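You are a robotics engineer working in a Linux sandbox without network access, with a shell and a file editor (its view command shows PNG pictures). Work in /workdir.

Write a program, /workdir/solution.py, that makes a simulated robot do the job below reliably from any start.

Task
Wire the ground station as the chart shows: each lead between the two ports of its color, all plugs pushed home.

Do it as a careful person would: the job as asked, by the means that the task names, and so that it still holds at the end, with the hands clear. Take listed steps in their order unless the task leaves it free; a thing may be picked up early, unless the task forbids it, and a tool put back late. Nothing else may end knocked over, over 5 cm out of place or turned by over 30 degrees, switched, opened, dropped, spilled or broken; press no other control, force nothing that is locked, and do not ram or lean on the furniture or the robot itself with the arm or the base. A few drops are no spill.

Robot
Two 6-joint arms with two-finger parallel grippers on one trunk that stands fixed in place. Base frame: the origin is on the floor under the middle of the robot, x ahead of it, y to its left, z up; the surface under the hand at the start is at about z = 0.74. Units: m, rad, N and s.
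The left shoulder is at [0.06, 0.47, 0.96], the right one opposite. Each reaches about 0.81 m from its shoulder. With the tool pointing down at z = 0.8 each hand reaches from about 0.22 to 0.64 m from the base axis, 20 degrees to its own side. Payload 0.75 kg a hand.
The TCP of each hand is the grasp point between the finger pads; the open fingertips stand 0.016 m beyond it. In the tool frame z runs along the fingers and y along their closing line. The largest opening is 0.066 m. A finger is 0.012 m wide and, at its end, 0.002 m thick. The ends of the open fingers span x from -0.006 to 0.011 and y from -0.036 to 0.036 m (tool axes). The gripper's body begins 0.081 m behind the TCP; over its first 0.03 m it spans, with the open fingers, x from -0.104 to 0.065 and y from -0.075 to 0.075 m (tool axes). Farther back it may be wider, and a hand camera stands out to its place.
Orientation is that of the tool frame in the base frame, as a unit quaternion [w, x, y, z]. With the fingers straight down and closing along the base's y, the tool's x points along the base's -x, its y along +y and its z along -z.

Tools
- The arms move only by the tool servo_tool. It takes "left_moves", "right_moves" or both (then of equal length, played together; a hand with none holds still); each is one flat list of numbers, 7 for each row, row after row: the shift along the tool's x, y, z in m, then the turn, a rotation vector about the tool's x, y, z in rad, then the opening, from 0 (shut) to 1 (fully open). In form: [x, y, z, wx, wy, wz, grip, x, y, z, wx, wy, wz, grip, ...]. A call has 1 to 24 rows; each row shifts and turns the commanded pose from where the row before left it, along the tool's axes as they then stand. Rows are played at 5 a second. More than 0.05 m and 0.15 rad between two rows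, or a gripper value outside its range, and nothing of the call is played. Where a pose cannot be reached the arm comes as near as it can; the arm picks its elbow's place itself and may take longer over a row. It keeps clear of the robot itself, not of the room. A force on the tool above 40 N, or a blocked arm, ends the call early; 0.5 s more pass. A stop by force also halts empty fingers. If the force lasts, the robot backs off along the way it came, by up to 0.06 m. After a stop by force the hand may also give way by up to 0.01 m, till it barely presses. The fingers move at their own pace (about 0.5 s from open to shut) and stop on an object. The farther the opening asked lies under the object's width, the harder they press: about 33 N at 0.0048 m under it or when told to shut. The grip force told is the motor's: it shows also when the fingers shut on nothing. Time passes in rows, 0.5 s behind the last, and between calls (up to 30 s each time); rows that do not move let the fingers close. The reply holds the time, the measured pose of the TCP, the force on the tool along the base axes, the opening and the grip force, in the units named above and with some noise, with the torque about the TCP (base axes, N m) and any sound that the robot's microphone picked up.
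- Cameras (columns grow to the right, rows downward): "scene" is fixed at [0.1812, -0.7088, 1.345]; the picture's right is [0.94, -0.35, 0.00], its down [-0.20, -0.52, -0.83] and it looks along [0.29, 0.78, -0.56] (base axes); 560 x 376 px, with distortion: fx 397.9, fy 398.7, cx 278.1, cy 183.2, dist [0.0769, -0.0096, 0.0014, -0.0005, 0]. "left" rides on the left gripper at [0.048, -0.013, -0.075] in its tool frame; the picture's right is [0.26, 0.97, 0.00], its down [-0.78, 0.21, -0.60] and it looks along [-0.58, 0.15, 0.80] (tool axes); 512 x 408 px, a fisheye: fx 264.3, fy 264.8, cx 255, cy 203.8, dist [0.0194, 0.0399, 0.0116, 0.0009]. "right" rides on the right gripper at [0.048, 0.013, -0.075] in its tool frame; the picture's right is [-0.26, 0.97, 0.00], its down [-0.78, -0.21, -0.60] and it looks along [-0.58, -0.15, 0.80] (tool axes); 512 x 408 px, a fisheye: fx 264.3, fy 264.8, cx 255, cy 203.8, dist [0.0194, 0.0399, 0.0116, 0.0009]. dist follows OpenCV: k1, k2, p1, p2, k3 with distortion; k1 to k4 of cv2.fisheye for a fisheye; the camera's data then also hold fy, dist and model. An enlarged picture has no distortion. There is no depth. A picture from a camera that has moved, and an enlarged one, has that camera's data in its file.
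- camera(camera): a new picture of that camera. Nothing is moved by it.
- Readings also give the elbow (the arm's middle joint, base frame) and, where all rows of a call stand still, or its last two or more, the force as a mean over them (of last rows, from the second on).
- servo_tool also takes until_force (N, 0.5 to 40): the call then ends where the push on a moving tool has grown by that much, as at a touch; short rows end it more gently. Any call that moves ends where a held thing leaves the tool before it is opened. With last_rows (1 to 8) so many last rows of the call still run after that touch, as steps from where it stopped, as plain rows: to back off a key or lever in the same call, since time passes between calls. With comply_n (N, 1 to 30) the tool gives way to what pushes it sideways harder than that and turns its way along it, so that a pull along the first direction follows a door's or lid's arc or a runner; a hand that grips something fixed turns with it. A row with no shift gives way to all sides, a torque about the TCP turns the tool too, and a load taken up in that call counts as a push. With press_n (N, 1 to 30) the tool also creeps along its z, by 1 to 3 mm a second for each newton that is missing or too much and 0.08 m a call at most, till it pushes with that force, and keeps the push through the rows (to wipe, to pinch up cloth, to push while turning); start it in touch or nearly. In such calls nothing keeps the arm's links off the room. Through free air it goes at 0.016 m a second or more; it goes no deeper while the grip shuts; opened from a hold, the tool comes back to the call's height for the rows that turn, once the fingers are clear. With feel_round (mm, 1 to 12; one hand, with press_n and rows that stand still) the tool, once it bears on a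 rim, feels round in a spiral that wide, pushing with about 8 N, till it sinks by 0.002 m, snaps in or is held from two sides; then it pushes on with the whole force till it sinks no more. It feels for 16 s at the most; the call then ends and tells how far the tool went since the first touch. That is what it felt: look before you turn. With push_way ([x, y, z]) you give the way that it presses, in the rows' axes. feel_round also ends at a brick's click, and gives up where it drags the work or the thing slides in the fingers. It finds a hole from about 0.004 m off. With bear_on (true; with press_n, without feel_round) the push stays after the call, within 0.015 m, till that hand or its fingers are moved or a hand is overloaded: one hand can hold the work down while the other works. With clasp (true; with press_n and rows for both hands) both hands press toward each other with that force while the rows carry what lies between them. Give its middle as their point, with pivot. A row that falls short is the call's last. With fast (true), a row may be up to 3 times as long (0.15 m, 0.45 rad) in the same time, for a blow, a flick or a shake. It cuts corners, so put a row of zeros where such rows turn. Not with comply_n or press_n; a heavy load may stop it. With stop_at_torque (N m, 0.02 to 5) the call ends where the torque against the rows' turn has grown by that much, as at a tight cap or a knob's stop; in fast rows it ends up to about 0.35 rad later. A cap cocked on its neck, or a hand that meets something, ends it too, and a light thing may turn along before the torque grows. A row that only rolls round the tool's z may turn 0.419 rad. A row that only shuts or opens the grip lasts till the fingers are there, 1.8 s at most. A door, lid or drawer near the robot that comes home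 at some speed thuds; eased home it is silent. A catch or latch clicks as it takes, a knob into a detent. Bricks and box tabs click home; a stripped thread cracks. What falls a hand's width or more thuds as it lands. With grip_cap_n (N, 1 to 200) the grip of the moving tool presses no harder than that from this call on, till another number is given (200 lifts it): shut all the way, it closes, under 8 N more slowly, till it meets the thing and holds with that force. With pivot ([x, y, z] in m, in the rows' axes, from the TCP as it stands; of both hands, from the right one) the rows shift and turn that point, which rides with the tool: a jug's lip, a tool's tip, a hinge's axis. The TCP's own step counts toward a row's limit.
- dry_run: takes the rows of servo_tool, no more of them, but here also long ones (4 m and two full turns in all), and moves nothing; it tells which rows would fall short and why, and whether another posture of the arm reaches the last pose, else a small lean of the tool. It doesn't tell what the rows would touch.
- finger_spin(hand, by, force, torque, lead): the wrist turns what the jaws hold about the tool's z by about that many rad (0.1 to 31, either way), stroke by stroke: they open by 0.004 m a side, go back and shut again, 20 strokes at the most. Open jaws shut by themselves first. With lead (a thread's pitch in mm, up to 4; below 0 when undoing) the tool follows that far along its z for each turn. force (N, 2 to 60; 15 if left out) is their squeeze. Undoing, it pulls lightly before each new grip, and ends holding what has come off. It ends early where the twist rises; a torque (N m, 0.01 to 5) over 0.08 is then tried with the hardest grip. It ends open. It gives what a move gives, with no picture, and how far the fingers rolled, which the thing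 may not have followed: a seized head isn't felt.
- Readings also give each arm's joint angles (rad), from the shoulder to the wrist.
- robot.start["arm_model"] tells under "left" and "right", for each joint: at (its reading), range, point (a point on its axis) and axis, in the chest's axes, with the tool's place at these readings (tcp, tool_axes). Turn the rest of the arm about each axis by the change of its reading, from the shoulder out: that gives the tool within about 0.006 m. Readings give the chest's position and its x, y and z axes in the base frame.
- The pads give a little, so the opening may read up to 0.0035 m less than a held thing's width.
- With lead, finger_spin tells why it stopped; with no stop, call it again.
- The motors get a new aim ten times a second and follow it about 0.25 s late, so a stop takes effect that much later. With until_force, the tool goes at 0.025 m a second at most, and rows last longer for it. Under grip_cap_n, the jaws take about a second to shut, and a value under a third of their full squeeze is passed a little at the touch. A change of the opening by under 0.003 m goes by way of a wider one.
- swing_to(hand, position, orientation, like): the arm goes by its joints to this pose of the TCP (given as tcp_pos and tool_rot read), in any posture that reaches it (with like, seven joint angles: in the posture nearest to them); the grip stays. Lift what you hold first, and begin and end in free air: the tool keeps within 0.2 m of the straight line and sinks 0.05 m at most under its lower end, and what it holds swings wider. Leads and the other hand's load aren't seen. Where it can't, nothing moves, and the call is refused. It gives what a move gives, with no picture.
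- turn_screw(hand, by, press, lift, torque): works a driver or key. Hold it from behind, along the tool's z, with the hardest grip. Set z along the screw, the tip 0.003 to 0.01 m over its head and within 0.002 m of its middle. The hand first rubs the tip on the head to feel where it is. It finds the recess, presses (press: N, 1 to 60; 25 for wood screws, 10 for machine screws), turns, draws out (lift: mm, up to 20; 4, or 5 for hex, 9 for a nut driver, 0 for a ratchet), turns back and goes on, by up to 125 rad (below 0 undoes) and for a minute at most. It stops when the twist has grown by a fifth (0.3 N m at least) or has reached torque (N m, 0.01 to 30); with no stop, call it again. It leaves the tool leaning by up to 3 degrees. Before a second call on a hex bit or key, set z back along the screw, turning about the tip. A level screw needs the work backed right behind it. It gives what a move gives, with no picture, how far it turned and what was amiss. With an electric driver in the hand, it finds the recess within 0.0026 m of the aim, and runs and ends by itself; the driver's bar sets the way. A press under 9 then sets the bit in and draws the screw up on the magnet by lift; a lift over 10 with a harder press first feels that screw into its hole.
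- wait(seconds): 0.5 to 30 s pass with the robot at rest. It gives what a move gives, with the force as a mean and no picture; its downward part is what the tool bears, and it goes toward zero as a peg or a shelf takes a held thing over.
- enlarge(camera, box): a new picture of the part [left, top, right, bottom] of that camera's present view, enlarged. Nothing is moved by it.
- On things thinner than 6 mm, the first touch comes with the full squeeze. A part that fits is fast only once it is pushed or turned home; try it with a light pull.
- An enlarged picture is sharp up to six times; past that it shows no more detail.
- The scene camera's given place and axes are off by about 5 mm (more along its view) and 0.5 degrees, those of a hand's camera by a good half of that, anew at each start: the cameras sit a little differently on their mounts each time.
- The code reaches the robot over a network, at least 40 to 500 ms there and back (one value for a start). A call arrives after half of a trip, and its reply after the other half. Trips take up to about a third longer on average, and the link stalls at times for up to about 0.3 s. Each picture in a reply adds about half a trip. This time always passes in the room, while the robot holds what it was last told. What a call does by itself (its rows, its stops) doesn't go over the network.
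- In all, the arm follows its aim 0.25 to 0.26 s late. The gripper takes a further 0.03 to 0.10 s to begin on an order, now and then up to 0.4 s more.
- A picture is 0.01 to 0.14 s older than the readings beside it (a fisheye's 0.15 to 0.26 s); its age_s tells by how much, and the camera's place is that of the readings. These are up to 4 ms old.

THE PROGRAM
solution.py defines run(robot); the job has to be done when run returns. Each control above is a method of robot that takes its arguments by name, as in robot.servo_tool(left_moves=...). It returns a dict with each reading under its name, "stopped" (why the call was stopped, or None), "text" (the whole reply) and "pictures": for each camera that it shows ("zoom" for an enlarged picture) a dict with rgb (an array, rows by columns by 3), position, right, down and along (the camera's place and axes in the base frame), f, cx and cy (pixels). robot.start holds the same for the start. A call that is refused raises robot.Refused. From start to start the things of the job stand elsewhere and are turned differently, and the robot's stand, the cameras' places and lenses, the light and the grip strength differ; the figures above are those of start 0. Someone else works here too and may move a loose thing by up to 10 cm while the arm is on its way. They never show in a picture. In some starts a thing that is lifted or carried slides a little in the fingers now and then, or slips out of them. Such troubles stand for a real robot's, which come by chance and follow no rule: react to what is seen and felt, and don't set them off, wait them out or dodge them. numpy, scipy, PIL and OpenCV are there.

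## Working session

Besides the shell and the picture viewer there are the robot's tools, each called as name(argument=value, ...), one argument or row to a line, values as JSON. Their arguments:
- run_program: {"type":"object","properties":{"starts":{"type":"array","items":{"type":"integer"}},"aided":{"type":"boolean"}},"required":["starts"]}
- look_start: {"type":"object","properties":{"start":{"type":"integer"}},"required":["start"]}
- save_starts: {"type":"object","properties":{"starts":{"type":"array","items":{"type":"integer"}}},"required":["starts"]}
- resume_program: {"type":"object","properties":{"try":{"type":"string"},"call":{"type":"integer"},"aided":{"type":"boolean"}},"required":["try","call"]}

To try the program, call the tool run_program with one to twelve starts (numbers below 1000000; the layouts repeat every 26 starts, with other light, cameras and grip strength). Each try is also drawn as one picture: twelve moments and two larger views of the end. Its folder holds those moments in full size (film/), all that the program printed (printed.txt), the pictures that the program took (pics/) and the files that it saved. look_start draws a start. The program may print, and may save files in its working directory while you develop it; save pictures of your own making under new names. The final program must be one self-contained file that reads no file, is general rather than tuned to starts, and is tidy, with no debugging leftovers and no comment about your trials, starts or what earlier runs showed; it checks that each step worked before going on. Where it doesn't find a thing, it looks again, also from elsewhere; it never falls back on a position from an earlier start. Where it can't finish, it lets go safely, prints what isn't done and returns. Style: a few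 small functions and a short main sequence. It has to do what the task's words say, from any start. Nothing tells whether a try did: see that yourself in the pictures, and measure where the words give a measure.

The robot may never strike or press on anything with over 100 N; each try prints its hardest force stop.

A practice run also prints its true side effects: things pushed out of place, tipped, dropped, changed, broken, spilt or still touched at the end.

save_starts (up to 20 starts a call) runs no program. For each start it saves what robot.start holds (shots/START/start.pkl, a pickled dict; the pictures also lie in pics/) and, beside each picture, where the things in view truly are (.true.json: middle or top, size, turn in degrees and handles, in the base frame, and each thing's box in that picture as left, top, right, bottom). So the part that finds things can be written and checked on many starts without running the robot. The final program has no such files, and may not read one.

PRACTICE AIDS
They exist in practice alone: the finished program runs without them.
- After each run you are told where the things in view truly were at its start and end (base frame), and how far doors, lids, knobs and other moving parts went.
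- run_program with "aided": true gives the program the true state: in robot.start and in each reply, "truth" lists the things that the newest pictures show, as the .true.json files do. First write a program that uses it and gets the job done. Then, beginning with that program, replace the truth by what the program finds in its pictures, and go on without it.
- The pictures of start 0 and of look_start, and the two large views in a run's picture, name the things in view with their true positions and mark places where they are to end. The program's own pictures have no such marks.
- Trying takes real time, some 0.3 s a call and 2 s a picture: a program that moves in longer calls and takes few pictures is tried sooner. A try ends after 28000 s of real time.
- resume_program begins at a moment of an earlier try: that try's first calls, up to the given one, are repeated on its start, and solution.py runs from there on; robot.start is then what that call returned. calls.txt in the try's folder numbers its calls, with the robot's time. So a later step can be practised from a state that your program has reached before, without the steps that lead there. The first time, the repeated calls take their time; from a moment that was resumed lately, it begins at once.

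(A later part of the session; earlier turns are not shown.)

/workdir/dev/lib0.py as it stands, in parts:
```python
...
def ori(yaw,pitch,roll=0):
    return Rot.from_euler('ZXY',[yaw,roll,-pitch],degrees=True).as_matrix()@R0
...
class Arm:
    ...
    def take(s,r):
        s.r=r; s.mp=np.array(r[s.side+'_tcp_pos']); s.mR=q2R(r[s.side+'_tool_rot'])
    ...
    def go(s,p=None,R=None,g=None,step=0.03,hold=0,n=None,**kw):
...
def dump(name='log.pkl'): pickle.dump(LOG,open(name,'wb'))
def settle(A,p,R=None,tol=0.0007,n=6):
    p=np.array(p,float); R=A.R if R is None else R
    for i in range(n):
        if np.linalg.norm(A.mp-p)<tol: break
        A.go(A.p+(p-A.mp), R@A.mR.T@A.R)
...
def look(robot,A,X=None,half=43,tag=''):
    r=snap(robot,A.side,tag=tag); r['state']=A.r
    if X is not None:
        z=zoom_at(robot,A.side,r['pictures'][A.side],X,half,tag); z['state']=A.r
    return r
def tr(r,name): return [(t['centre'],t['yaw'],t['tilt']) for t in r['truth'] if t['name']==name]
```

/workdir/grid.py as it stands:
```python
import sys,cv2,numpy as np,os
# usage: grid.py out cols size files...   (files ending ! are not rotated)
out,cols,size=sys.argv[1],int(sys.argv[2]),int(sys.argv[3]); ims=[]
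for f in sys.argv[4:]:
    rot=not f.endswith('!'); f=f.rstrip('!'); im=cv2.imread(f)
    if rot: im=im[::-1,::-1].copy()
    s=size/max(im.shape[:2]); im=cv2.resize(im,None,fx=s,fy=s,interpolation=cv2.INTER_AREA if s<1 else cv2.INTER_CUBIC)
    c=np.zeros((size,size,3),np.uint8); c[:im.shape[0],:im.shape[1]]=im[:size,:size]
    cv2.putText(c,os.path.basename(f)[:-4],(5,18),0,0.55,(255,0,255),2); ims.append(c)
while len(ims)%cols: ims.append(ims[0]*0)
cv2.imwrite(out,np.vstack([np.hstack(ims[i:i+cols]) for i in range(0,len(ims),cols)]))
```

View /workdir/v/a.png

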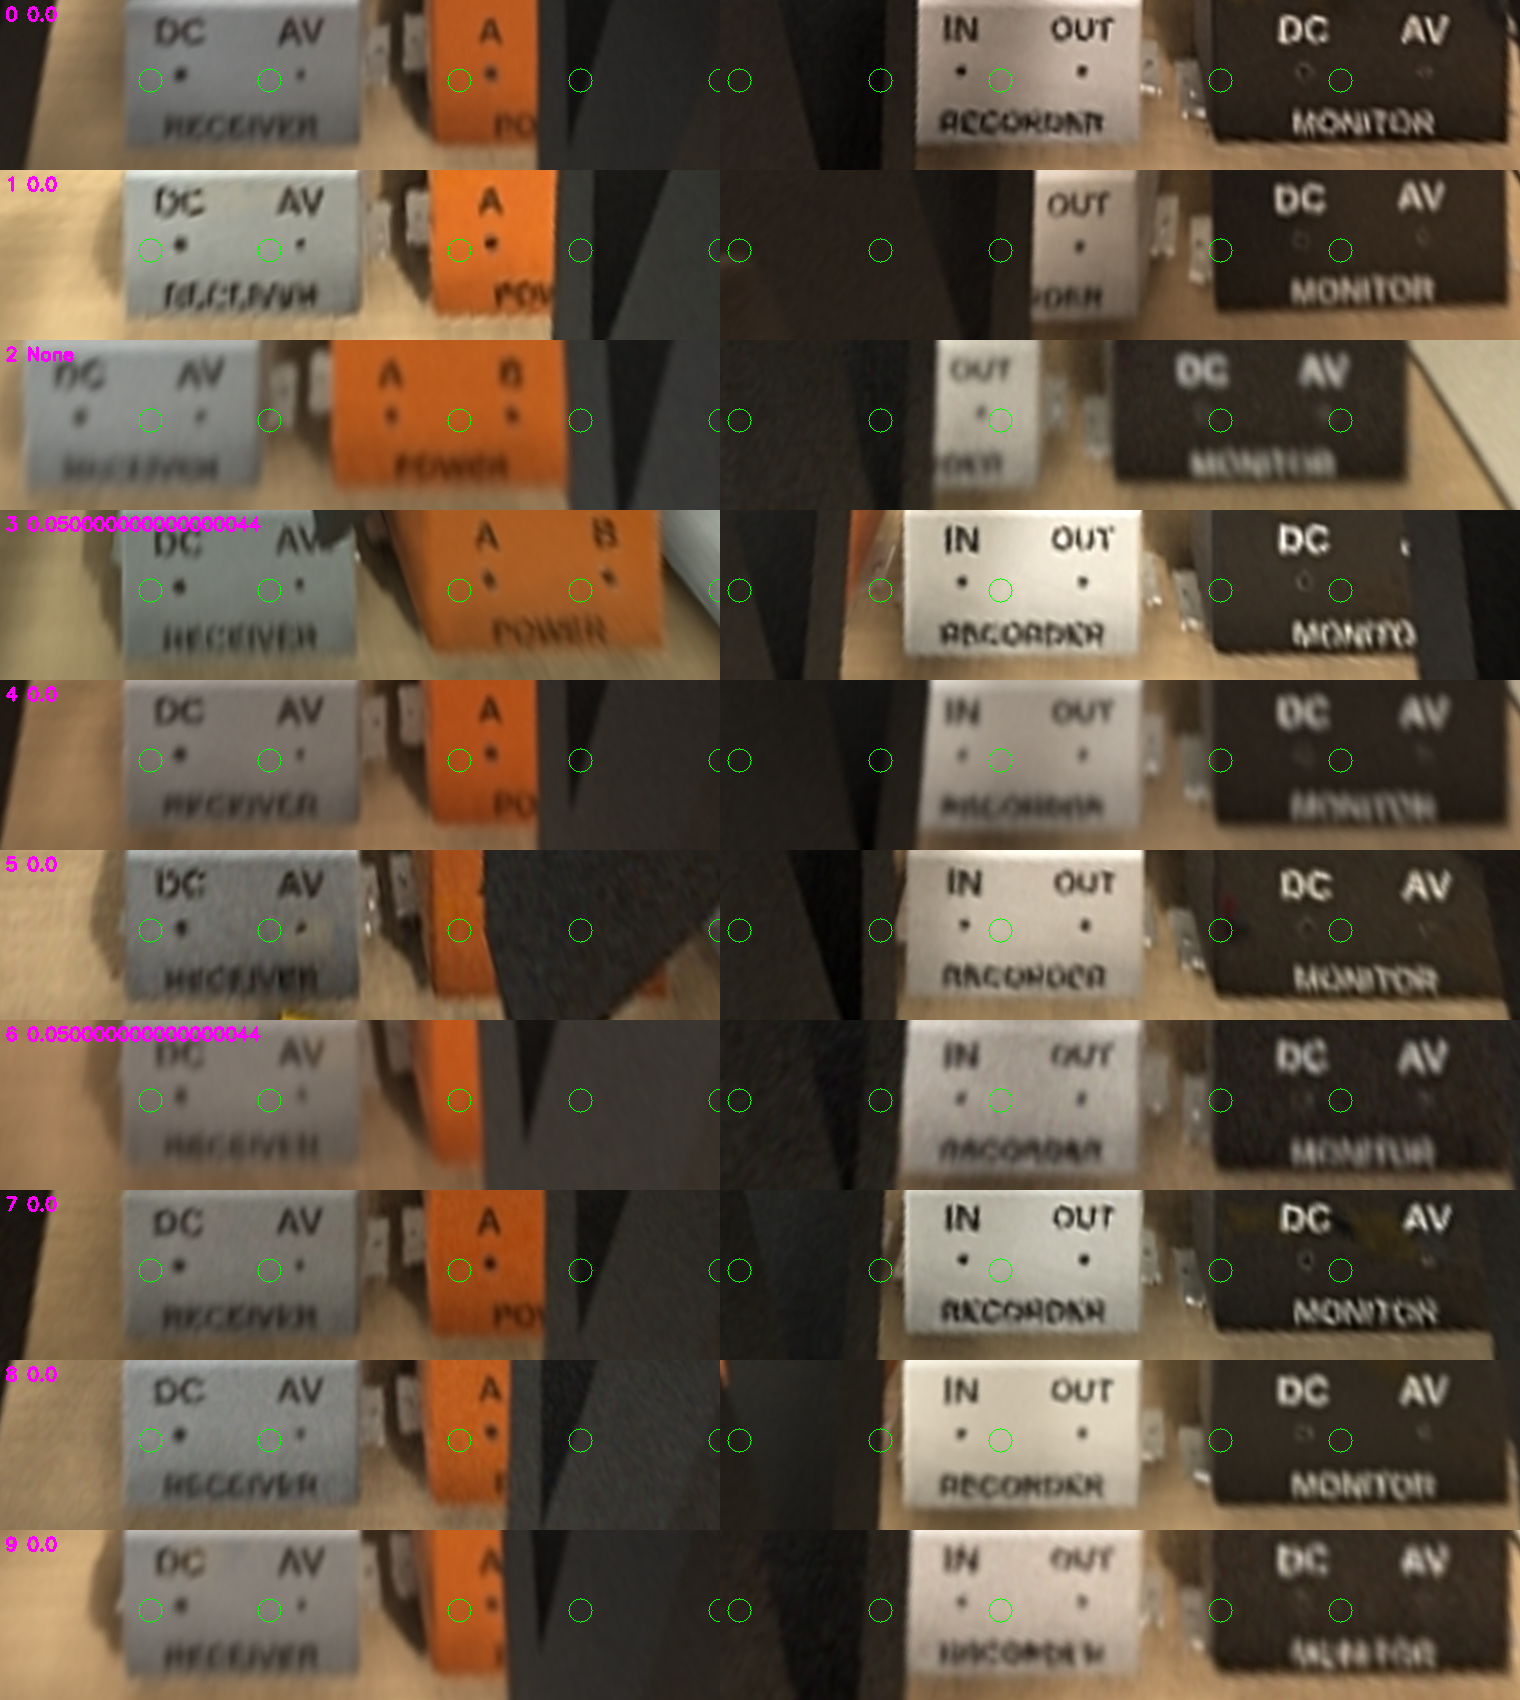

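```bash
cd /workdir; tail -8 runs/005_start0/calls.txt; cat >> dev/lib0.py <<'E'
def brief(r,side): return ' | '.join(l for l in r['text'].split('\n') if not l.startswith(('chest','right' if side=='left' else 'left')) and 'elbow' not in l and 'allow' not in l and 'joint angles' not in l)
def held(r,name,near): return min(tr(r,name),key=lambda t:np.linalg.norm(np.array(t[0])-near))
E
cat > dev/e4.py <<'E'
def run(robot):
    L=Arm(robot,'left'); Rr=Arm(robot,'right'); L.g=0
    goal=np.array([0.531-0.025-0.004,0.2105,0.7755])
    for i in range(3):
        r=look(robot,L); c=held(r,'yellow plug',L.mp); print(c)
        settle(L,L.mp+goal-c[0],tol=0.0005)
    r=look(robot,L,L.mp+0.012*L.R[:,2],60); print(held(r,'yellow plug',L.mp)); look(robot,Rr,L.mp+[0.02,0,0],43)
    way=L.mR.T@[1,0,0]
    r=robot.servo_tool(left_moves=[0,0,0,0,0,0,0]*2,press_n=15,feel_round=4,push_way=list(way)); L.take(r); print(brief(r,'left'))
    r=look(robot,L,L.mp+0.012*L.R[:,2],60); print(held(r,'yellow plug',L.mp)); look(robot,Rr,L.mp+[0.02,0,0],43)
    r=L.go(g=0.45,hold=2); print(brief(r,'left'))
    r=L.go(L.p+[-0.02,0,0.04],hold=2)
    r=look(robot,L,[0.52,0.21,0.775],60); print(held(r,'yellow plug',L.mp)); look(robot,Rr,[0.52,0.21,0.775],43)
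    dump()
E
cat dev/lib0.py dev/e4.py > solution.py
```

```text
36 25.0 s camera
37 25.1 s enlarge
38 26.1 s servo_tool
39 27.5 s servo_tool
40 27.5 s camera
41 27.6 s enlarge
42 27.7 s camera
43 27.7 s enlarge
```

resume_program(
  try="runs/005_start0",
  call=39,
  aided=true,
)

```text
start 0: the program ran to its end; ended at 54 s after 34 calls; force stops 0; side effects: none; picture: runs/007_start0/film.png
truly, at the start (base frame, m): red lead middle [0.43, 0.129, 0.744]; red plug middle [0.488, 0.363, 0.746], turned 177.0 degrees; red plug middle [0.369, -0.104, 0.746], turned 178.0 degrees; blue lead middle [0.315, -0.03, 0.743]; blue plug middle [0.33, 0.217, 0.746], turned 177.0 degrees; blue plug middle [0.303, -0.277, 0.746], turned 177.0 degrees; yellow lead middle [0.439, -0.002, 0.743]; yellow plug middle [0.417, 0.247, 0.746], turned -179.0 degrees; yellow plug middle [0.458, -0.251, 0.746], turned -176.0 degrees; green lead middle [0.284, 0.059, 0.743]; green plug middle [0.311, 0.308, 0.746], turned 174.0 degrees; green plug middle [0.256, -0.189, 0.746], turned 174.0 degrees; blue stick end middle [0.395, 0.415, 0.759], turned -90.0 degrees; blue stick end middle [0.445, 0.415, 0.759], turned -90.0 degrees; peg block middle [0.42, 0.415, 0.747], turned -90.0 degrees; wiring chart middle [0.706, 0.129, 0.923], turned -89.0 degrees
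truly, at the end (base frame, m): red lead middle [0.433, 0.126, 0.744]; red plug middle [0.488, 0.363, 0.746], turned 176.0 degrees; red plug middle [0.367, -0.11, 0.746], turned 173.0 degrees; blue lead middle [0.315, -0.03, 0.743]; blue plug middle [0.33, 0.217, 0.746], turned 177.0 degrees; blue plug middle [0.303, -0.277, 0.746], turned 177.0 degrees; yellow lead middle [0.433, 0.023, 0.749]; yellow plug middle [0.514, 0.21, 0.779], turned 94.0 degrees; yellow plug middle [0.456, -0.222, 0.746], turned -169.0 degrees; green lead middle [0.284, 0.059, 0.743]; green plug middle [0.311, 0.308, 0.746], turned 174.0 degrees; green plug middle [0.256, -0.189, 0.746], turned 174.0 degrees; blue stick end middle [0.445, 0.415, 0.759], turned -90.0 degrees; peg block middle [0.42, 0.415, 0.747], turned -90.0 degrees; wiring chart middle [0.706, 0.129, 0.923], turned -89.0 degrees; blue stick end middle [0.395, 0.415, 0.759], turned -90.0 degrees
  0.6 -2.2] rot deg [-0.0249 -0.1118  0.1114] F [1.4, -0.1, 0.1] w 0.0108 []
([0.502, 0.21, 0.775], 88.0, 89)
t=33.0 left cmd [0.4894 0.2113 0.7899] err mm [ 3.9  0.4 -3.3] rot deg [ 0.0623 -0.1119  0.2469] F [0.6, -0.9, -0.2] w 0.0108 []
t=33.7 left cmd [0.4898 0.2115 0.791 ] err mm [ 1.8 -0.5 -4.9] rot deg [0.0884 0.2476 0.1323] F [0.6, -1.5, -0.1] w 0.0108 []
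t=34.6 left cmd [0.4919 0.2124 0.7926] err mm [-0.3 -0.4 -6.7] rot deg [ 0.4992  0.717  -0.1314] F [0.1, -0.7, -0.9] w 0.0108 []
t=35.4 left cmd [0.494  0.2123 0.7944] err mm [-0.6 -0.8 -7.4] rot deg [ 0.6596  0.716  -0.3316] F [1.6, -1.4, -0.6] w 0.0108 []
t=36.1 left cmd [0.4943 0.2127 0.7951] err mm [-0.3 -1.5 -7.9] rot deg [ 0.734   0.3779 -0.6662] F [1.8, -1.3, -1.0] w 0.0108 []
t=36.9 left cmd [0.494  0.2134 0.7956] err mm [-0.7 -0.5 -9.2] rot deg [ 0.6518  0.6327 -0.3393] F [-0.4, -0.8, -1.3] w 0.0108 []
([0.502, 0.212, 0.774], 87.0, 89)
t=37.7 left cmd [0.494  0.2119 0.7971] err mm [ -0.3   0.2 -10.3] rot deg [ 0.8066  1.0157 -0.5541] F [1.5, -2.0, -2.7] w 0.0108 []
t=38.5 left cmd [0.4936 0.2112 0.7982] err mm [ 1.5  1.2 -9.4] rot deg [ 0.8607  0.935  -0.3111] F [3.0, -1.7, -2.1] w 0.0108 []
t=39.2 left cmd [0.4918 0.2102 0.7973] err mm [ 2.4  3.3 -9.6] rot deg [0.9517 0.8558 0.2878] F [2.3, -1.9, -1.4] w 0.0108 []
t=40.0 left cmd [0.4909 0.2081 0.7975] err mm [ 2.3  3.4 -9.6] rot deg [0.4573 1.0094 0.3905] F [2.1, -2.2, -0.9] w 0.0108 []
([0.502, 0.21, 0.775], 89.0, 89)
time: 50.5 | left_tcp_pos: [0.5063, 0.2111, 0.7955] | left_tool_rot: [0.183, 0.003, 0.983, -0.011] | left_wrist_force: [-3.5, 2.2, 4.3] | left_mean force: [-9.71, 0.71, -0.31] | left_ft_torque: [0.01, -0.19, 0.08] | left_width: 0.0108 | left_finger_force: 32.3 | the left tool went since the first touch: [0.0098, 0.0045, 0.0033] | stopped in row 2 (left hand): it sank and bears again, or is held from two sides; the commanded pose is now the measured one
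([0.514, 0.211, 0.782], 74.0, 84)
t=52.5 left cmd [0.4909 0.2081 0.7975] err mm [15.4  2.6 -1.9] rot deg [ 0.9077  5.0809 -0.6415] F [0.4, 0.1, 0.1] w 0.0297 []
time: 52.5 | left_tcp_pos: [0.5063, 0.2107, 0.7956] | left_tool_rot: [0.183, 0.001, 0.983, -0.012] | left_wrist_force: [0.4, 0.1, 0.1] | left_mean force: [-0.06, -0.22, 0.12] | left_ft_torque: [0.04, -0.02, 0.0] | left_width: 0.0297 | left_finger_force: 0.1
t=53.9 left cmd [0.4709 0.2081 0.8375] err mm [19.5  7.1 -6.5] rot deg [ 1.139   5.3376 -0.1219] F [2.1, -2.1, -1.9] w 0.0297 []
([0.514, 0.21, 0.779], 94.0, 91)
```

```bash
cd /workdir; P=runs/007_start0/pics; python3 grid.py v/a.png 4 400 $(ls $P/*.png | tail -12)
```

```text
(no output)
```

View /workdir/v/a.png

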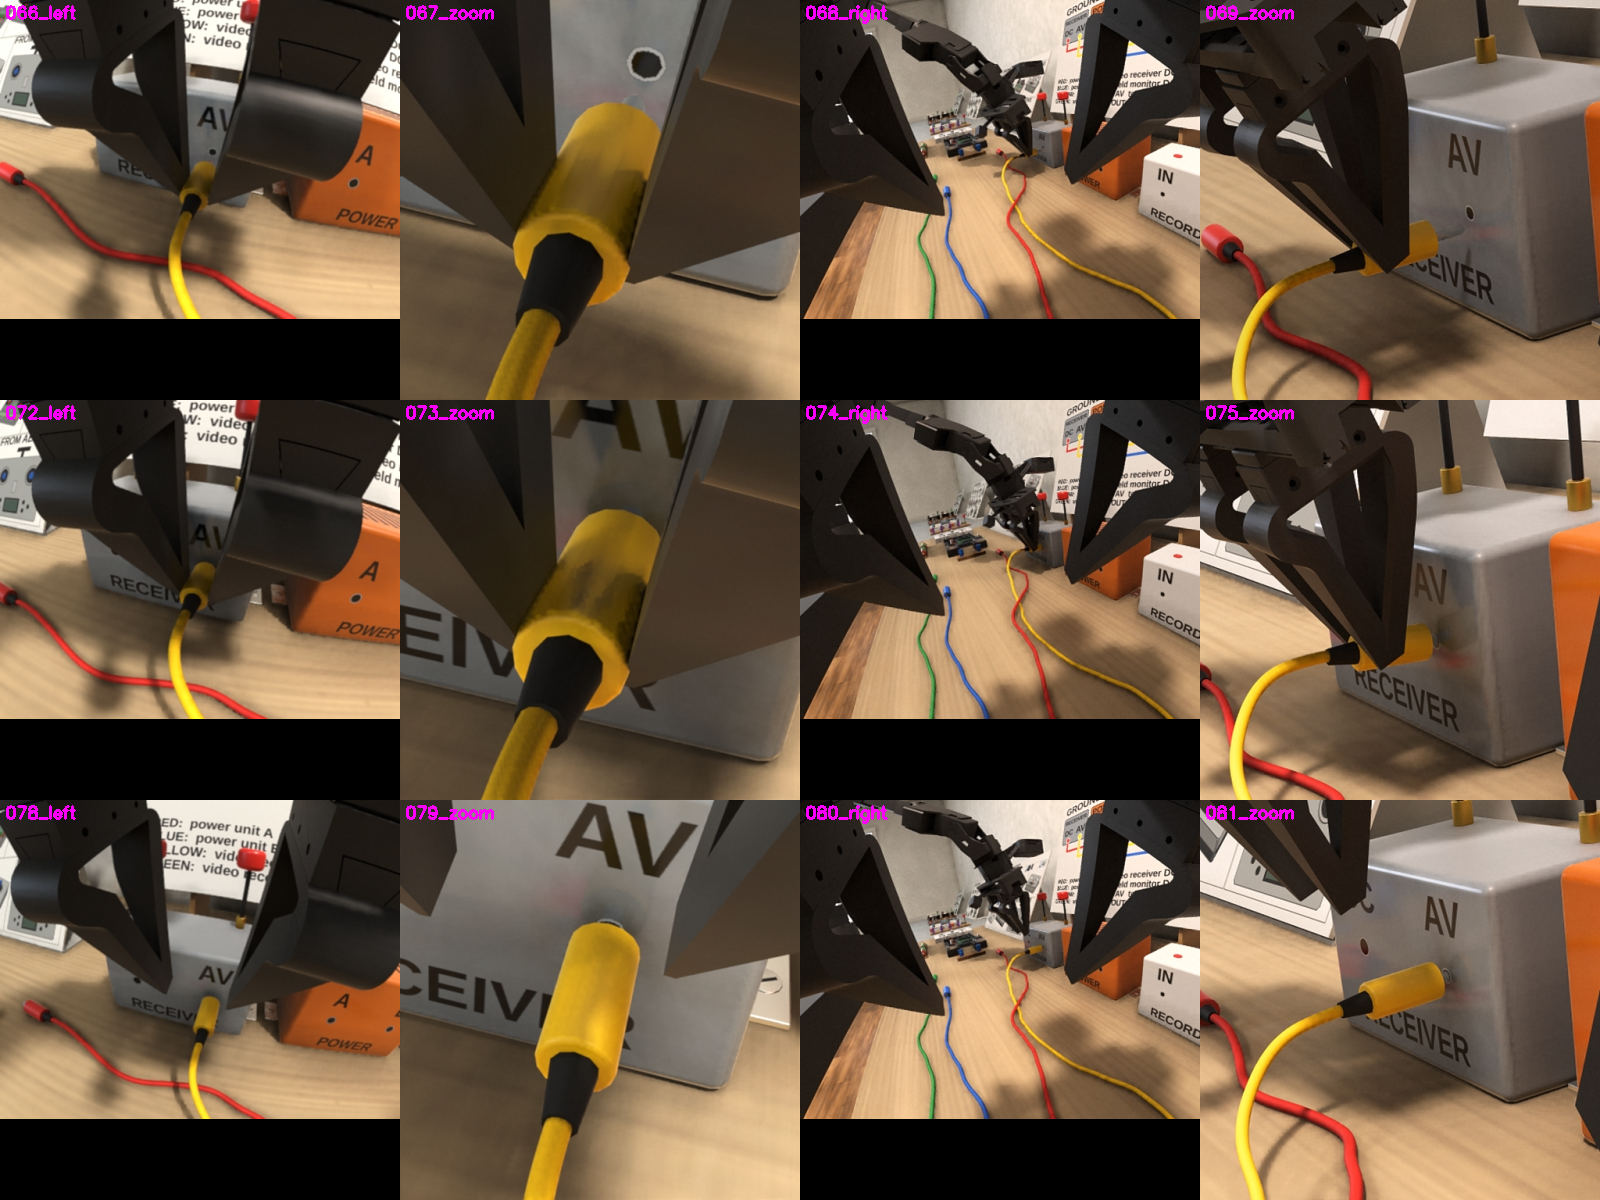

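```bash
cd /workdir; tail -22 runs/007_start0/calls.txt; cat > dev/e5.py <<'E'
def run(robot):
    L=Arm(robot,'left'); Rr=Arm(robot,'right'); L.g=0
    Rg=ori(0,25); p0=L.mp.copy()
    def show():
        r=L.r; print('   ',L.mp,'T',r['left_ft_torque'],'F',r['left_wrist_force'],r.get('left_mean force'),'rot',np.degrees(Rot.from_matrix(L.mR@Rg.T).as_rotvec()).round(1),held(r,'yellow plug',L.mp),[l for l in r['text'].split('\n') if ':' not in l or 'sound' in l or 'heard' in l])
    for i in range(16):
        L.go(L.p+[0.002,0,0]+np.array([0,0.21+0.001-L.mp[1],0.7925-L.mp[2]])*0.7, Rot.from_rotvec(0.8*Rot.from_matrix(Rg@L.mR.T).as_rotvec()).as_matrix()@L.R,hold=1); show()
        if L.r['stopped'] or abs(L.r['left_wrist_force'][0])>30: break
    r=look(robot,L,L.mp+0.012*L.R[:,2],60); print(held(r,'yellow plug',L.mp)); look(robot,Rr,L.mp+[0.02,0,0],43)
    L.go(L.mp.copy(),L.mR.copy(),hold=2); show()
    r=L.go(g=0.45,hold=2); show()
    r=L.go(L.p+[-0.02,0,0.04],hold=2)
    r=look(robot,L,[0.52,0.21,0.775],60); print(held(r,'yellow plug',L.mp)); look(robot,Rr,[0.52,0.21,0.775],43)
    dump()
E
cat dev/lib0.py dev/e5.py > solution.py
```

```text
52 36.1 s servo_tool
53 36.9 s servo_tool
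54 36.9 s camera
55 37.7 s servo_tool
56 38.5 s servo_tool
57 39.2 s servo_tool
58 40.0 s servo_tool
59 40.0 s camera
60 40.1 s enlarge
61 40.2 s camera
62 40.2 s enlarge
63 50.5 s servo_tool
64 50.5 s camera
65 50.6 s enlarge
66 50.7 s camera
67 50.8 s enlarge
68 52.5 s servo_tool
69 53.9 s servo_tool
70 53.9 s camera
71 54.0 s enlarge
72 54.1 s camera
73 54.2 s enlarge
```

resume_program(
  try="runs/007_start0",
  call=63,
  aided=true,
)

```text
start 0: the program ran to its end; ended at 70 s after 26 calls; force stops 0; side effects: none; picture: runs/008_start0/film.png
truly, at the start (base frame, m): red lead middle [0.43, 0.129, 0.744]; red plug middle [0.488, 0.363, 0.746], turned 177.0 degrees; red plug middle [0.369, -0.104, 0.746], turned 178.0 degrees; blue lead middle [0.315, -0.03, 0.743]; blue plug middle [0.33, 0.217, 0.746], turned 177.0 degrees; blue plug middle [0.303, -0.277, 0.746], turned 177.0 degrees; yellow lead middle [0.439, -0.002, 0.743]; yellow plug middle [0.417, 0.247, 0.746], turned -179.0 degrees; yellow plug middle [0.458, -0.251, 0.746], turned -176.0 degrees; green lead middle [0.284, 0.059, 0.743]; green plug middle [0.311, 0.308, 0.746], turned 174.0 degrees; green plug middle [0.256, -0.189, 0.746], turned 174.0 degrees; blue stick end middle [0.395, 0.415, 0.759], turned -90.0 degrees; blue stick end middle [0.445, 0.415, 0.759], turned -90.0 degrees; peg block middle [0.42, 0.415, 0.747], turned -90.0 degrees; wiring chart middle [0.706, 0.129, 0.923], turned -89.0 degrees
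truly, at the end (base frame, m): red lead middle [0.433, 0.126, 0.744]; red plug middle [0.488, 0.363, 0.746], turned 176.0 degrees; red plug middle [0.367, -0.11, 0.746], turned 174.0 degrees; blue lead middle [0.315, -0.03, 0.743]; blue plug middle [0.33, 0.217, 0.746], turned 177.0 degrees; blue plug middle [0.303, -0.277, 0.746], turned 177.0 degrees; yellow lead middle [0.435, 0.023, 0.749]; yellow plug middle [0.519, 0.21, 0.78], turned 94.0 degrees; yellow plug middle [0.456, -0.222, 0.746], turned -169.0 degrees; green lead middle [0.284, 0.059, 0.743]; green plug middle [0.311, 0.308, 0.746], turned 174.0 degrees; green plug middle [0.256, -0.189, 0.746], turned 174.0 degrees; blue stick end middle [0.445, 0.415, 0.759], turned -90.0 degrees; wiring chart middle [0.706, 0.129, 0.923], turned -89.0 degrees; peg block middle [0.42, 0.415, 0.747], turned -90.0 degrees; blue stick end middle [0.395, 0.415, 0.759], turned -90.0 degrees
0.18  -2.86] rot deg [0.4726 1.5462 0.6065] F [-19.5, 7.6, 8.8] w 0.0108 []
    [0.5109 0.211  0.7919] T [0.04, 0.0, 0.18] F [-19.5, 7.6, 8.8] None rot [-0.   0.3  0.2] ([0.519, 0.21, 0.78], 90.0, 90) []
t=59.9 left cmd [0.5265 0.2112 0.7952] err mm [-15.8   -0.28  -4.08] rot deg [0.7097 1.7755 0.6163] F [-23.8, 9.2, 11.7] w 0.0108 []
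    [0.5107 0.2109 0.7911] T [-0.03, 0.06, 0.29] F [-23.8, 9.2, 11.7] None rot [0.2 0.3 0. ] ([0.519, 0.21, 0.78], 92.0, 91) []
t=60.9 left cmd [0.5285 0.2112 0.7962] err mm [-17.7   -0.35  -5.16] rot deg [1.1911 2.1172 0.3725] F [-24.0, 9.0, 11.0] w 0.0108 []
    [0.5108 0.2109 0.791 ] T [0.1, 0.12, 0.26] F [-24.0, 9.0, 11.0] None rot [ 0.5  0.4 -0.2] ([0.519, 0.21, 0.78], 92.0, 91) []
t=61.8 left cmd [0.5305 0.2113 0.7972] err mm [-19.7   -0.52  -6.31] rot deg [1.5778 2.5555 0.2894] F [-25.3, 10.5, 11.6] w 0.0108 []
    [0.5108 0.2108 0.7909] T [0.25, 0.18, 0.35] F [-25.3, 10.5, 11.6] None rot [ 0.5  0.5 -0.1] ([0.519, 0.21, 0.78], 93.0, 91) []
t=62.8 left cmd [0.5325 0.2115 0.7983] err mm [-21.6   -0.66  -7.63] rot deg [1.6132 2.8647 0.6903] F [-27.2, 9.4, 12.2] w 0.0108 []
    [0.5109 0.2108 0.7907] T [0.2, 0.26, 0.28] F [-27.2, 9.4, 12.2] None rot [0.1 0.4 0.4] ([0.519, 0.21, 0.779], 94.0, 92) []
t=63.7 left cmd [0.5345 0.2116 0.7996] err mm [-23.3   -0.9   -8.99] rot deg [1.7103 3.2901 0.6371] F [-28.3, 10.6, 12.8] w 0.0108 []
    [0.5112 0.2107 0.7906] T [0.22, 0.19, 0.34] F [-28.3, 10.6, 12.8] None rot [0.1 0.5 0. ] ([0.519, 0.21, 0.779], 95.0, 92) []
t=64.7 left cmd [0.5365 0.2118 0.8009] err mm [-25.2   -1.11 -10.52] rot deg [1.7982 3.7017 0.6605] F [-32.3, 12.4, 13.2] w 0.0108 []
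    [0.5113 0.2107 0.7904] T [0.06, 0.26, 0.31] F [-32.3, 12.4, 13.2] None rot [0.1 0.5 0. ] ([0.519, 0.21, 0.779], 96.0, 92) []
([0.519, 0.21, 0.779], 96.0, 92)
t=66.1 left cmd [0.5113 0.2107 0.7904] err mm [-0.6 -0.1  0.1] rot deg [0.0632 0.136  0.2483] F [-4.8, 2.3, 4.5] w 0.0108 []
    [0.5107 0.2106 0.7905] T [0.02, -0.04, 0.03] F [-4.8, 2.3, 4.5] [-6.41, 3.24, 6.96] rot [0.2 0.7 0.3] ([0.519, 0.21, 0.779], 97.0, 93) []
t=67.9 left cmd [0.5113 0.2107 0.7904] err mm [-0.4 -0.4  0.2] rot deg [-0.0486  0.1118  0.2242] F [0.1, 0.4, -0.3] w 0.03 []
    [0.5109 0.2103 0.7906] T [0.04, 0.01, -0.03] F [0.1, 0.4, -0.3] [0.08, 0.01, 1.05] rot [0.1 0.6 0.2] ([0.519, 0.21, 0.78], 94.0, 91) []
t=69.3 left cmd [0.4913 0.2107 0.8304] err mm [ 1.   1.6 -5. ] rot deg [0.1752 0.136  0.2725] F [1.7, -0.4, -1.9] w 0.03 []
([0.519, 0.21, 0.78], 94.0, 91)
```

```bash
cd /workdir; R=$(ls -d runs/* | tail -1); cat $R/printed.txt;  python3 grid.py v/a.png 4 400 $(ls $R/pics/*.png | tail -8)
```

```text
t=51.4 left cmd [0.5085 0.2112 0.7934] err mm [-3.   -0.28  0.37] rot deg [0.3622 0.5655 0.4984] F [-5.6, 2.4, 5.1] w 0.0108 []
    [0.5055 0.2109 0.7938] T [0.11, -0.01, 0.13] F [-5.6, 2.4, 5.1] None rot [0.1 1.3 0.4] ([0.514, 0.21, 0.781], 80.0, 86) []
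t=52.4 left cmd [0.5105 0.2112 0.7925] err mm [-4.2  -0.15 -0.52] rot deg [0.6502 0.5832 0.0298] F [-7.6, 3.2, 7.0] w 0.0108 []
    [0.5063 0.2111 0.792 ] T [0.13, -0.01, 0.19] F [-7.6, 3.2, 7.0] None rot [ 0.3  0.3 -0.4] ([0.515, 0.211, 0.78], 88.0, 90) []
t=53.3 left cmd [0.5125 0.2112 0.7929] err mm [-6.1  -0.18 -0.97] rot deg [0.6936 0.5712 0.1345] F [-9.0, 2.8, 2.9] w 0.0108 []
    [0.5064 0.211  0.7919] T [0.07, 0.06, 0.1] F [-9.0, 2.8, 2.9] None rot [0.1 0.  0. ] ([0.515, 0.21, 0.78], 89.0, 90) []
t=54.2 left cmd [0.5145 0.2112 0.7933] err mm [-8.1  -0.18 -1.39] rot deg [0.7832 0.6046 0.1541] F [-9.7, 4.9, 4.4] w 0.0108 []
    [0.5064 0.211  0.7919] T [0.0, -0.04, 0.1] F [-9.7, 4.9, 4.4] None rot [0.1 0.  0. ] ([0.515, 0.21, 0.78], 89.0, 90) []
t=55.2 left cmd [0.5165 0.2112 0.7937] err mm [-10.1   -0.28  -1.71] rot deg [0.8729 0.7747 0.1728] F [-10.6, 4.9, 3.5] w 0.0108 []
    [0.5064 0.2109 0.792 ] T [-0.01, -0.01, 0.08] F [-10.6, 4.9, 3.5] None rot [0.1 0.2 0. ] ([0.515, 0.21, 0.78], 89.0, 90) []
t=56.1 left cmd [0.5185 0.2112 0.7941] err mm [-9.2  -0.35 -1.86] rot deg [0.988  1.0285 0.0806] F [-10.7, 4.5, 2.7] w 0.0108 []
    [0.5093 0.2109 0.7922] T [0.05, 0.02, 0.13] F [-10.7, 4.5, 2.7] None rot [ 0.1  0.3 -0.1] ([0.518, 0.21, 0.78], 89.0, 90) ['heard: snap']
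t=57.1 left cmd [0.5205 0.2113 0.7943] err mm [-9.9  -0.22 -2.07] rot deg [0.547  1.1529 0.3564] F [-11.9, 4.8, 4.6] w 0.0108 []
    [0.5106 0.2111 0.7922] T [0.06, 0.01, 0.15] F [-11.9, 4.8, 4.6] None rot [-0.4  0.2  0.3] ([0.519, 0.21, 0.78], 89.0, 90) []
t=58.0 left cmd [0.5225 0.2112 0.7945] err mm [-11.8   -0.15  -2.38] rot deg [0.4957 1.2919 0.3979] F [-16.8, 5.6, 6.4] w 0.0108 []
    [0.5107 0.2111 0.7921] T [-0.04, 0.01, 0.12] F [-16.8, 5.6, 6.4] None rot [-0.1  0.2  0.1] ([0.519, 0.21, 0.78], 90.0, 90) []
t=59.0 left cmd [0.5245 0.2112 0.7948] err mm [-13.6   -0.18  -2.86] rot deg [0.4726 1.5462 0.6065] F [-19.5, 7.6, 8.8] w 0.0108 []
    [0.5109 0.211  0.7919] T [0.04, 0.0, 0.18] F [-19.5, 7.6, 8.8] None rot [-0.   0.3  0.2] ([0.519, 0.21, 0.78], 90.0, 90) []
t=59.9 left cmd [0.5265 0.2112 0.7952] err mm [-15.8   -0.28  -4.08] rot deg [0.7097 1.7755 0.6163] F [-23.8, 9.2, 11.7] w 0.0108 []
    [0.5107 0.2109 0.7911] T [-0.03, 0.06, 0.29] F [-23.8, 9.2, 11.7] None rot [0.2 0.3 0. ] ([0.519, 0.21, 0.78], 92.0, 91) []
t=60.9 left cmd [0.5285 0.2112 0.7962] err mm [-17.7   -0.35  -5.16] rot deg [1.1911 2.1172 0.3725] F [-24.0, 9.0, 11.0] w 0.0108 []
    [0.5108 0.2109 0.791 ] T [0.1, 0.12, 0.26] F [-24.0, 9.0, 11.0] None rot [ 0.5  0.4 -0.2] ([0.519, 0.21, 0.78], 92.0, 91) []
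t=61.8 left cmd [0.5305 0.2113 0.7972] err mm [-19.7   -0.52  -6.31] rot deg [1.5778 2.5555 0.2894] F [-25.3, 10.5, 11.6] w 0.0108 []
    [0.5108 0.2108 0.7909] T [0.25, 0.18, 0.35] F [-25.3, 10.5, 11.6] None rot [ 0.5  0.5 -0.1] ([0.519, 0.21, 0.78], 93.0, 91) []
t=62.8 left cmd [0.5325 0.2115 0.7983] err mm [-21.6   -0.66  -7.63] rot deg [1.6132 2.8647 0.6903] F [-27.2, 9.4, 12.2] w 0.0108 []
    [0.5109 0.2108 0.7907] T [0.2, 0.26, 0.28] F [-27.2, 9.4, 12.2] None rot [0.1 0.4 0.4] ([0.519, 0.21, 0.779], 94.0, 92) []
t=63.7 left cmd [0.5345 0.2116 0.7996] err mm [-23.3   -0.9   -8.99] rot deg [1.7103 3.2901 0.6371] F [-28.3, 10.6, 12.8] w 0.0108 []
    [0.5112 0.2107 0.7906] T [0.22, 0.19, 0.34] F [-28.3, 10.6, 12.8] None rot [0.1 0.5 0. ] ([0.519, 0.21, 0.779], 95.0, 92) []
t=64.7 left cmd [0.5365 0.2118 0.8009] err mm [-25.2   -1.11 -10.52] rot deg [1.7982 3.7017 0.6605] F [-32.3, 12.4, 13.2] w 0.0108 []
    [0.5113 0.2107 0.7904] T [0.06, 0.26, 0.31] F [-32.3, 12.4, 13.2] None rot [0.1 0.5 0. ] ([0.519, 0.21, 0.779], 96.0, 92) []
([0.519, 0.21, 0.779], 96.0, 92)
t=66.1 left cmd [0.5113 0.2107 0.7904] err mm [-0.6 -0.1  0.1] rot deg [0.0632 0.136  0.2483] F [-4.8, 2.3, 4.5] w 0.0108 []
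    [0.5107 0.2106 0.7905] T [0.02, -0.04, 0.03] F [-4.8, 2.3, 4.5] [-6.41, 3.24, 6.96] rot [0.2 0.7 0.3] ([0.519, 0.21, 0.779], 97.0, 93) []
t=67.9 left cmd [0.5113 0.2107 0.7904] err mm [-0.4 -0.4  0.2] rot deg [-0.0486  0.1118  0.2242] F [0.1, 0.4, -0.3] w 0.03 []
    [0.5109 0.2103 0.7906] T [0.04, 0.01, -0.03] F [0.1, 0.4, -0.3] [0.08, 0.01, 1.05] rot [0.1 0.6 0.2] ([0.519, 0.21, 0.78], 94.0, 91) []
t=69.3 left cmd [0.4913 0.2107 0.8304] err mm [ 1.   1.6 -5. ] rot deg [0.1752 0.136  0.2725] F [1.7, -0.4, -1.9] w 0.03 []
([0.519, 0.21, 0.78], 94.0, 91)
```

View /workdir/v/a.png

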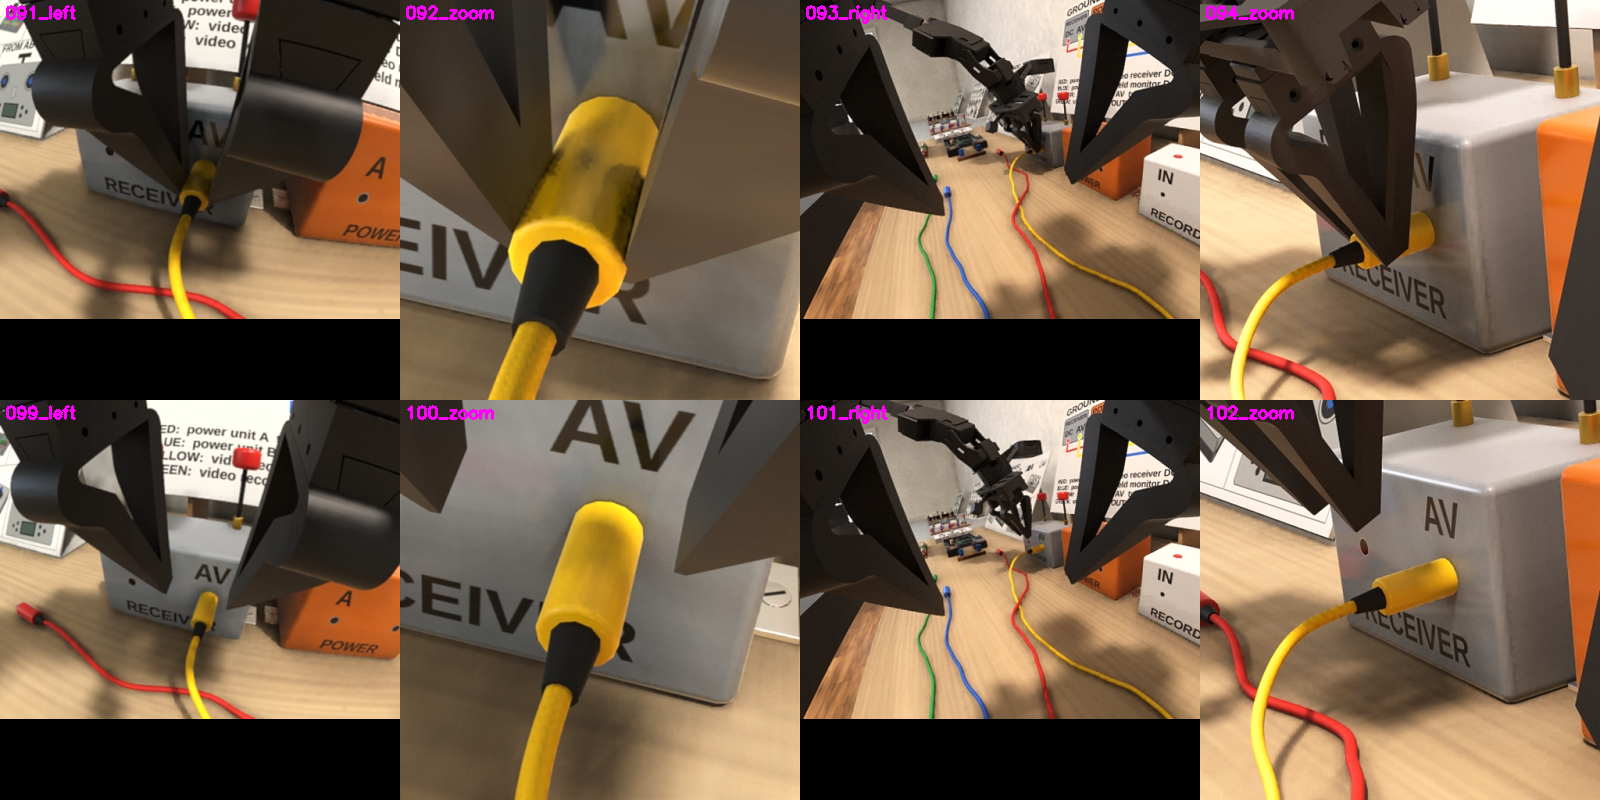

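```bash
cd /workdir; cat > dev/arm1.py <<'E'
import numpy as np, cv2, pickle
from scipy.spatial.transform import Rotation
np.set_printoptions(precision=4,suppress=True,linewidth=200)
MAX_OPENING=0.066
def turn(v): return Rotation.from_rotvec(v).as_matrix()
def turn_between(a,b): return Rotation.from_matrix(b@a.T).as_rotvec()
def attitude(heading,pitch,roll=0.):
    return Rotation.from_euler('ZXY',[heading,roll,-pitch],degrees=True).as_matrix()@np.diag([-1.,1,-1])
LOG=[]
class Arm:
    def __init__(self,robot,side):
        self.robot,self.side=robot,side
        self.model=robot.start['arm_model'][side]
        self.read(robot.start)
        self.aim=(self.pos,self.rot); self.angles=np.zeros(3); self.opening=MAX_OPENING
        self.lag=np.zeros((2,6))
    def read(self,r):
        self.reply=r
        self.pos=np.array(r[self.side+'_tcp_pos']); self.rot=Rotation.from_quat(np.roll(r[self.side+'_tool_rot'],-1)).as_matrix()
        self.joints=np.array(r[self.side+'_joint angles']); self.width=r[self.side+'_width']; self.force=np.array(r[self.side+'_wrist_force'])
    def jacobian(self):
        rot,shift,cols=np.eye(3),np.zeros(3),[]
        for q,at,axis,point in zip(self.joints,*(self.model[k] for k in ('at','axis','point'))):
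            if any(axis):
                axis,point=rot@axis,rot@point+shift
                cols.append((axis,point))
                step=turn(axis*(q-at)); rot,shift=step@rot,step@(shift-point)+point
        tcp=rot@self.model['tcp']+shift
        return np.array([[*np.cross(a,tcp-p),*a] for a,p in cols]).T
    def offset(self,pos,rot): return np.r_[pos-self.pos,turn_between(self.rot,rot)]
    def play(self,poses,rest=0,**kw):
        rows=[]
        for pos,rot in poses+[poses[-1]]*rest:
            p,r=self.aim
            rows.append([*(r.T@(pos-p)),*Rotation.from_matrix(r.T@rot).as_rotvec(),self.opening/MAX_OPENING]); self.aim=(pos,rot)
        for i in range(0,len(rows),24):
            self.read(self.robot.servo_tool(**{self.side+'_moves':np.ravel(rows[i:i+24]).tolist()},**kw))
            if self.reply['stopped']:
                print('STOP',self.reply['stopped']); self.aim=(self.pos,self.rot); return False
        return True
    def travel(self,pos,angles=None,rest=0,step=0.035):
        angles=self.angles if angles is None else np.array(angles,float); pos=np.array(pos,float); p0=self.aim[0]
        n=int(max(np.linalg.norm(pos-p0)/step,np.abs(angles-self.angles).sum()/6.5))+1
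        poses=[(p0+(pos-p0)*t,attitude(*(self.angles+(angles-self.angles)*t))) for t in np.arange(1,n+1)/n]
        self.angles=angles; q0=self.joints
        ok=self.play(poses,rest)
        lead=np.linalg.solve(self.jacobian(),self.offset(*self.aim)); moved=np.delete(self.joints-q0,2)
        print(self.side,'travel',pos,'moved',moved.round(2),'lead mrad',(lead*1000).round(1))
        return ok
    def nudge(self,pos,rot,rest=0):
        J=self.jacobian(); need=np.linalg.solve(J,self.offset(pos,rot)); way=(need>0).astype(int); j=np.arange(6)
        live=np.abs(need)>np.array([3,3,4,15,10,30])*1e-4
        lead=np.where(live,need+self.lag[way,j],need+self.lag.mean(0))
        d=J@lead
        self.play([(self.pos+d[:3],turn(d[3:])@self.rot)],rest)
        left=np.linalg.solve(self.jacobian(),self.offset(*self.aim))
        self.lag[way[live],j[live]]=left[live]
        e=self.offset(pos,rot)
        print('   need',(need*1000).round(1),'left',(left*1000).round(1),'err mm',(e[:3]*1000).round(1),'deg',np.degrees(e[3:]).round(1))
        return e
    def look(self,tag='',box=None):
        r=self.robot.camera(camera=self.side) if box is None else self.robot.enlarge(camera=self.side,box=box)
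        p=r['pictures'][self.side if box is None else 'zoom']
        LOG.append(dict(tag=tag,side=self.side,pic=p,truth=r.get('truth'),pos=self.pos,rot=self.rot,joints=self.joints,width=self.width)); return p
def dump(name='log.pkl'): pickle.dump(LOG,open(name,'wb'))
E
cat > dev/e6.py <<'E'
def run(robot):
    L,R=Arm(robot,'left'),Arm(robot,'right')
    for A,s in ((L,1),(R,-1)):
        A.travel([0.26,s*0.33,1.0],(0,5,0),rest=1); A.look('open')
        A.opening=0; A.travel(A.aim[0],rest=3); A.look('wide')
    for A,s in ((L,1),(R,-1)):
        A.travel([0.28,s*0.11,1.0],(0,5,0),rest=2); A.look('wide')
        A.travel([0.26,s*0.33,1.0])
    A=L
    A.travel([0.42,0.15,0.84],(0,30,0))
    p=np.array([0.45,0.15,0.82]); Rg=attitude(0,30); A.travel(p)
    for d in [[0,0,0],[0,0,0.002],[0,-0.002,0],[0.002,0.002,-0.002],[-0.003,0,0],[0.01,0,0],[0.005,0.001,0.001],[0,0,-0.01],[0,0.001,0.001]]:
        p=p+d; print('target',d)
        for i in range(4):
            e=A.nudge(p,Rg)
            if np.linalg.norm(e[:3])<0.0005: break
    print(A.lag*1000)
    dump()
E
cat dev/arm1.py dev/e6.py > solution.py
```

```text
(no output)
```

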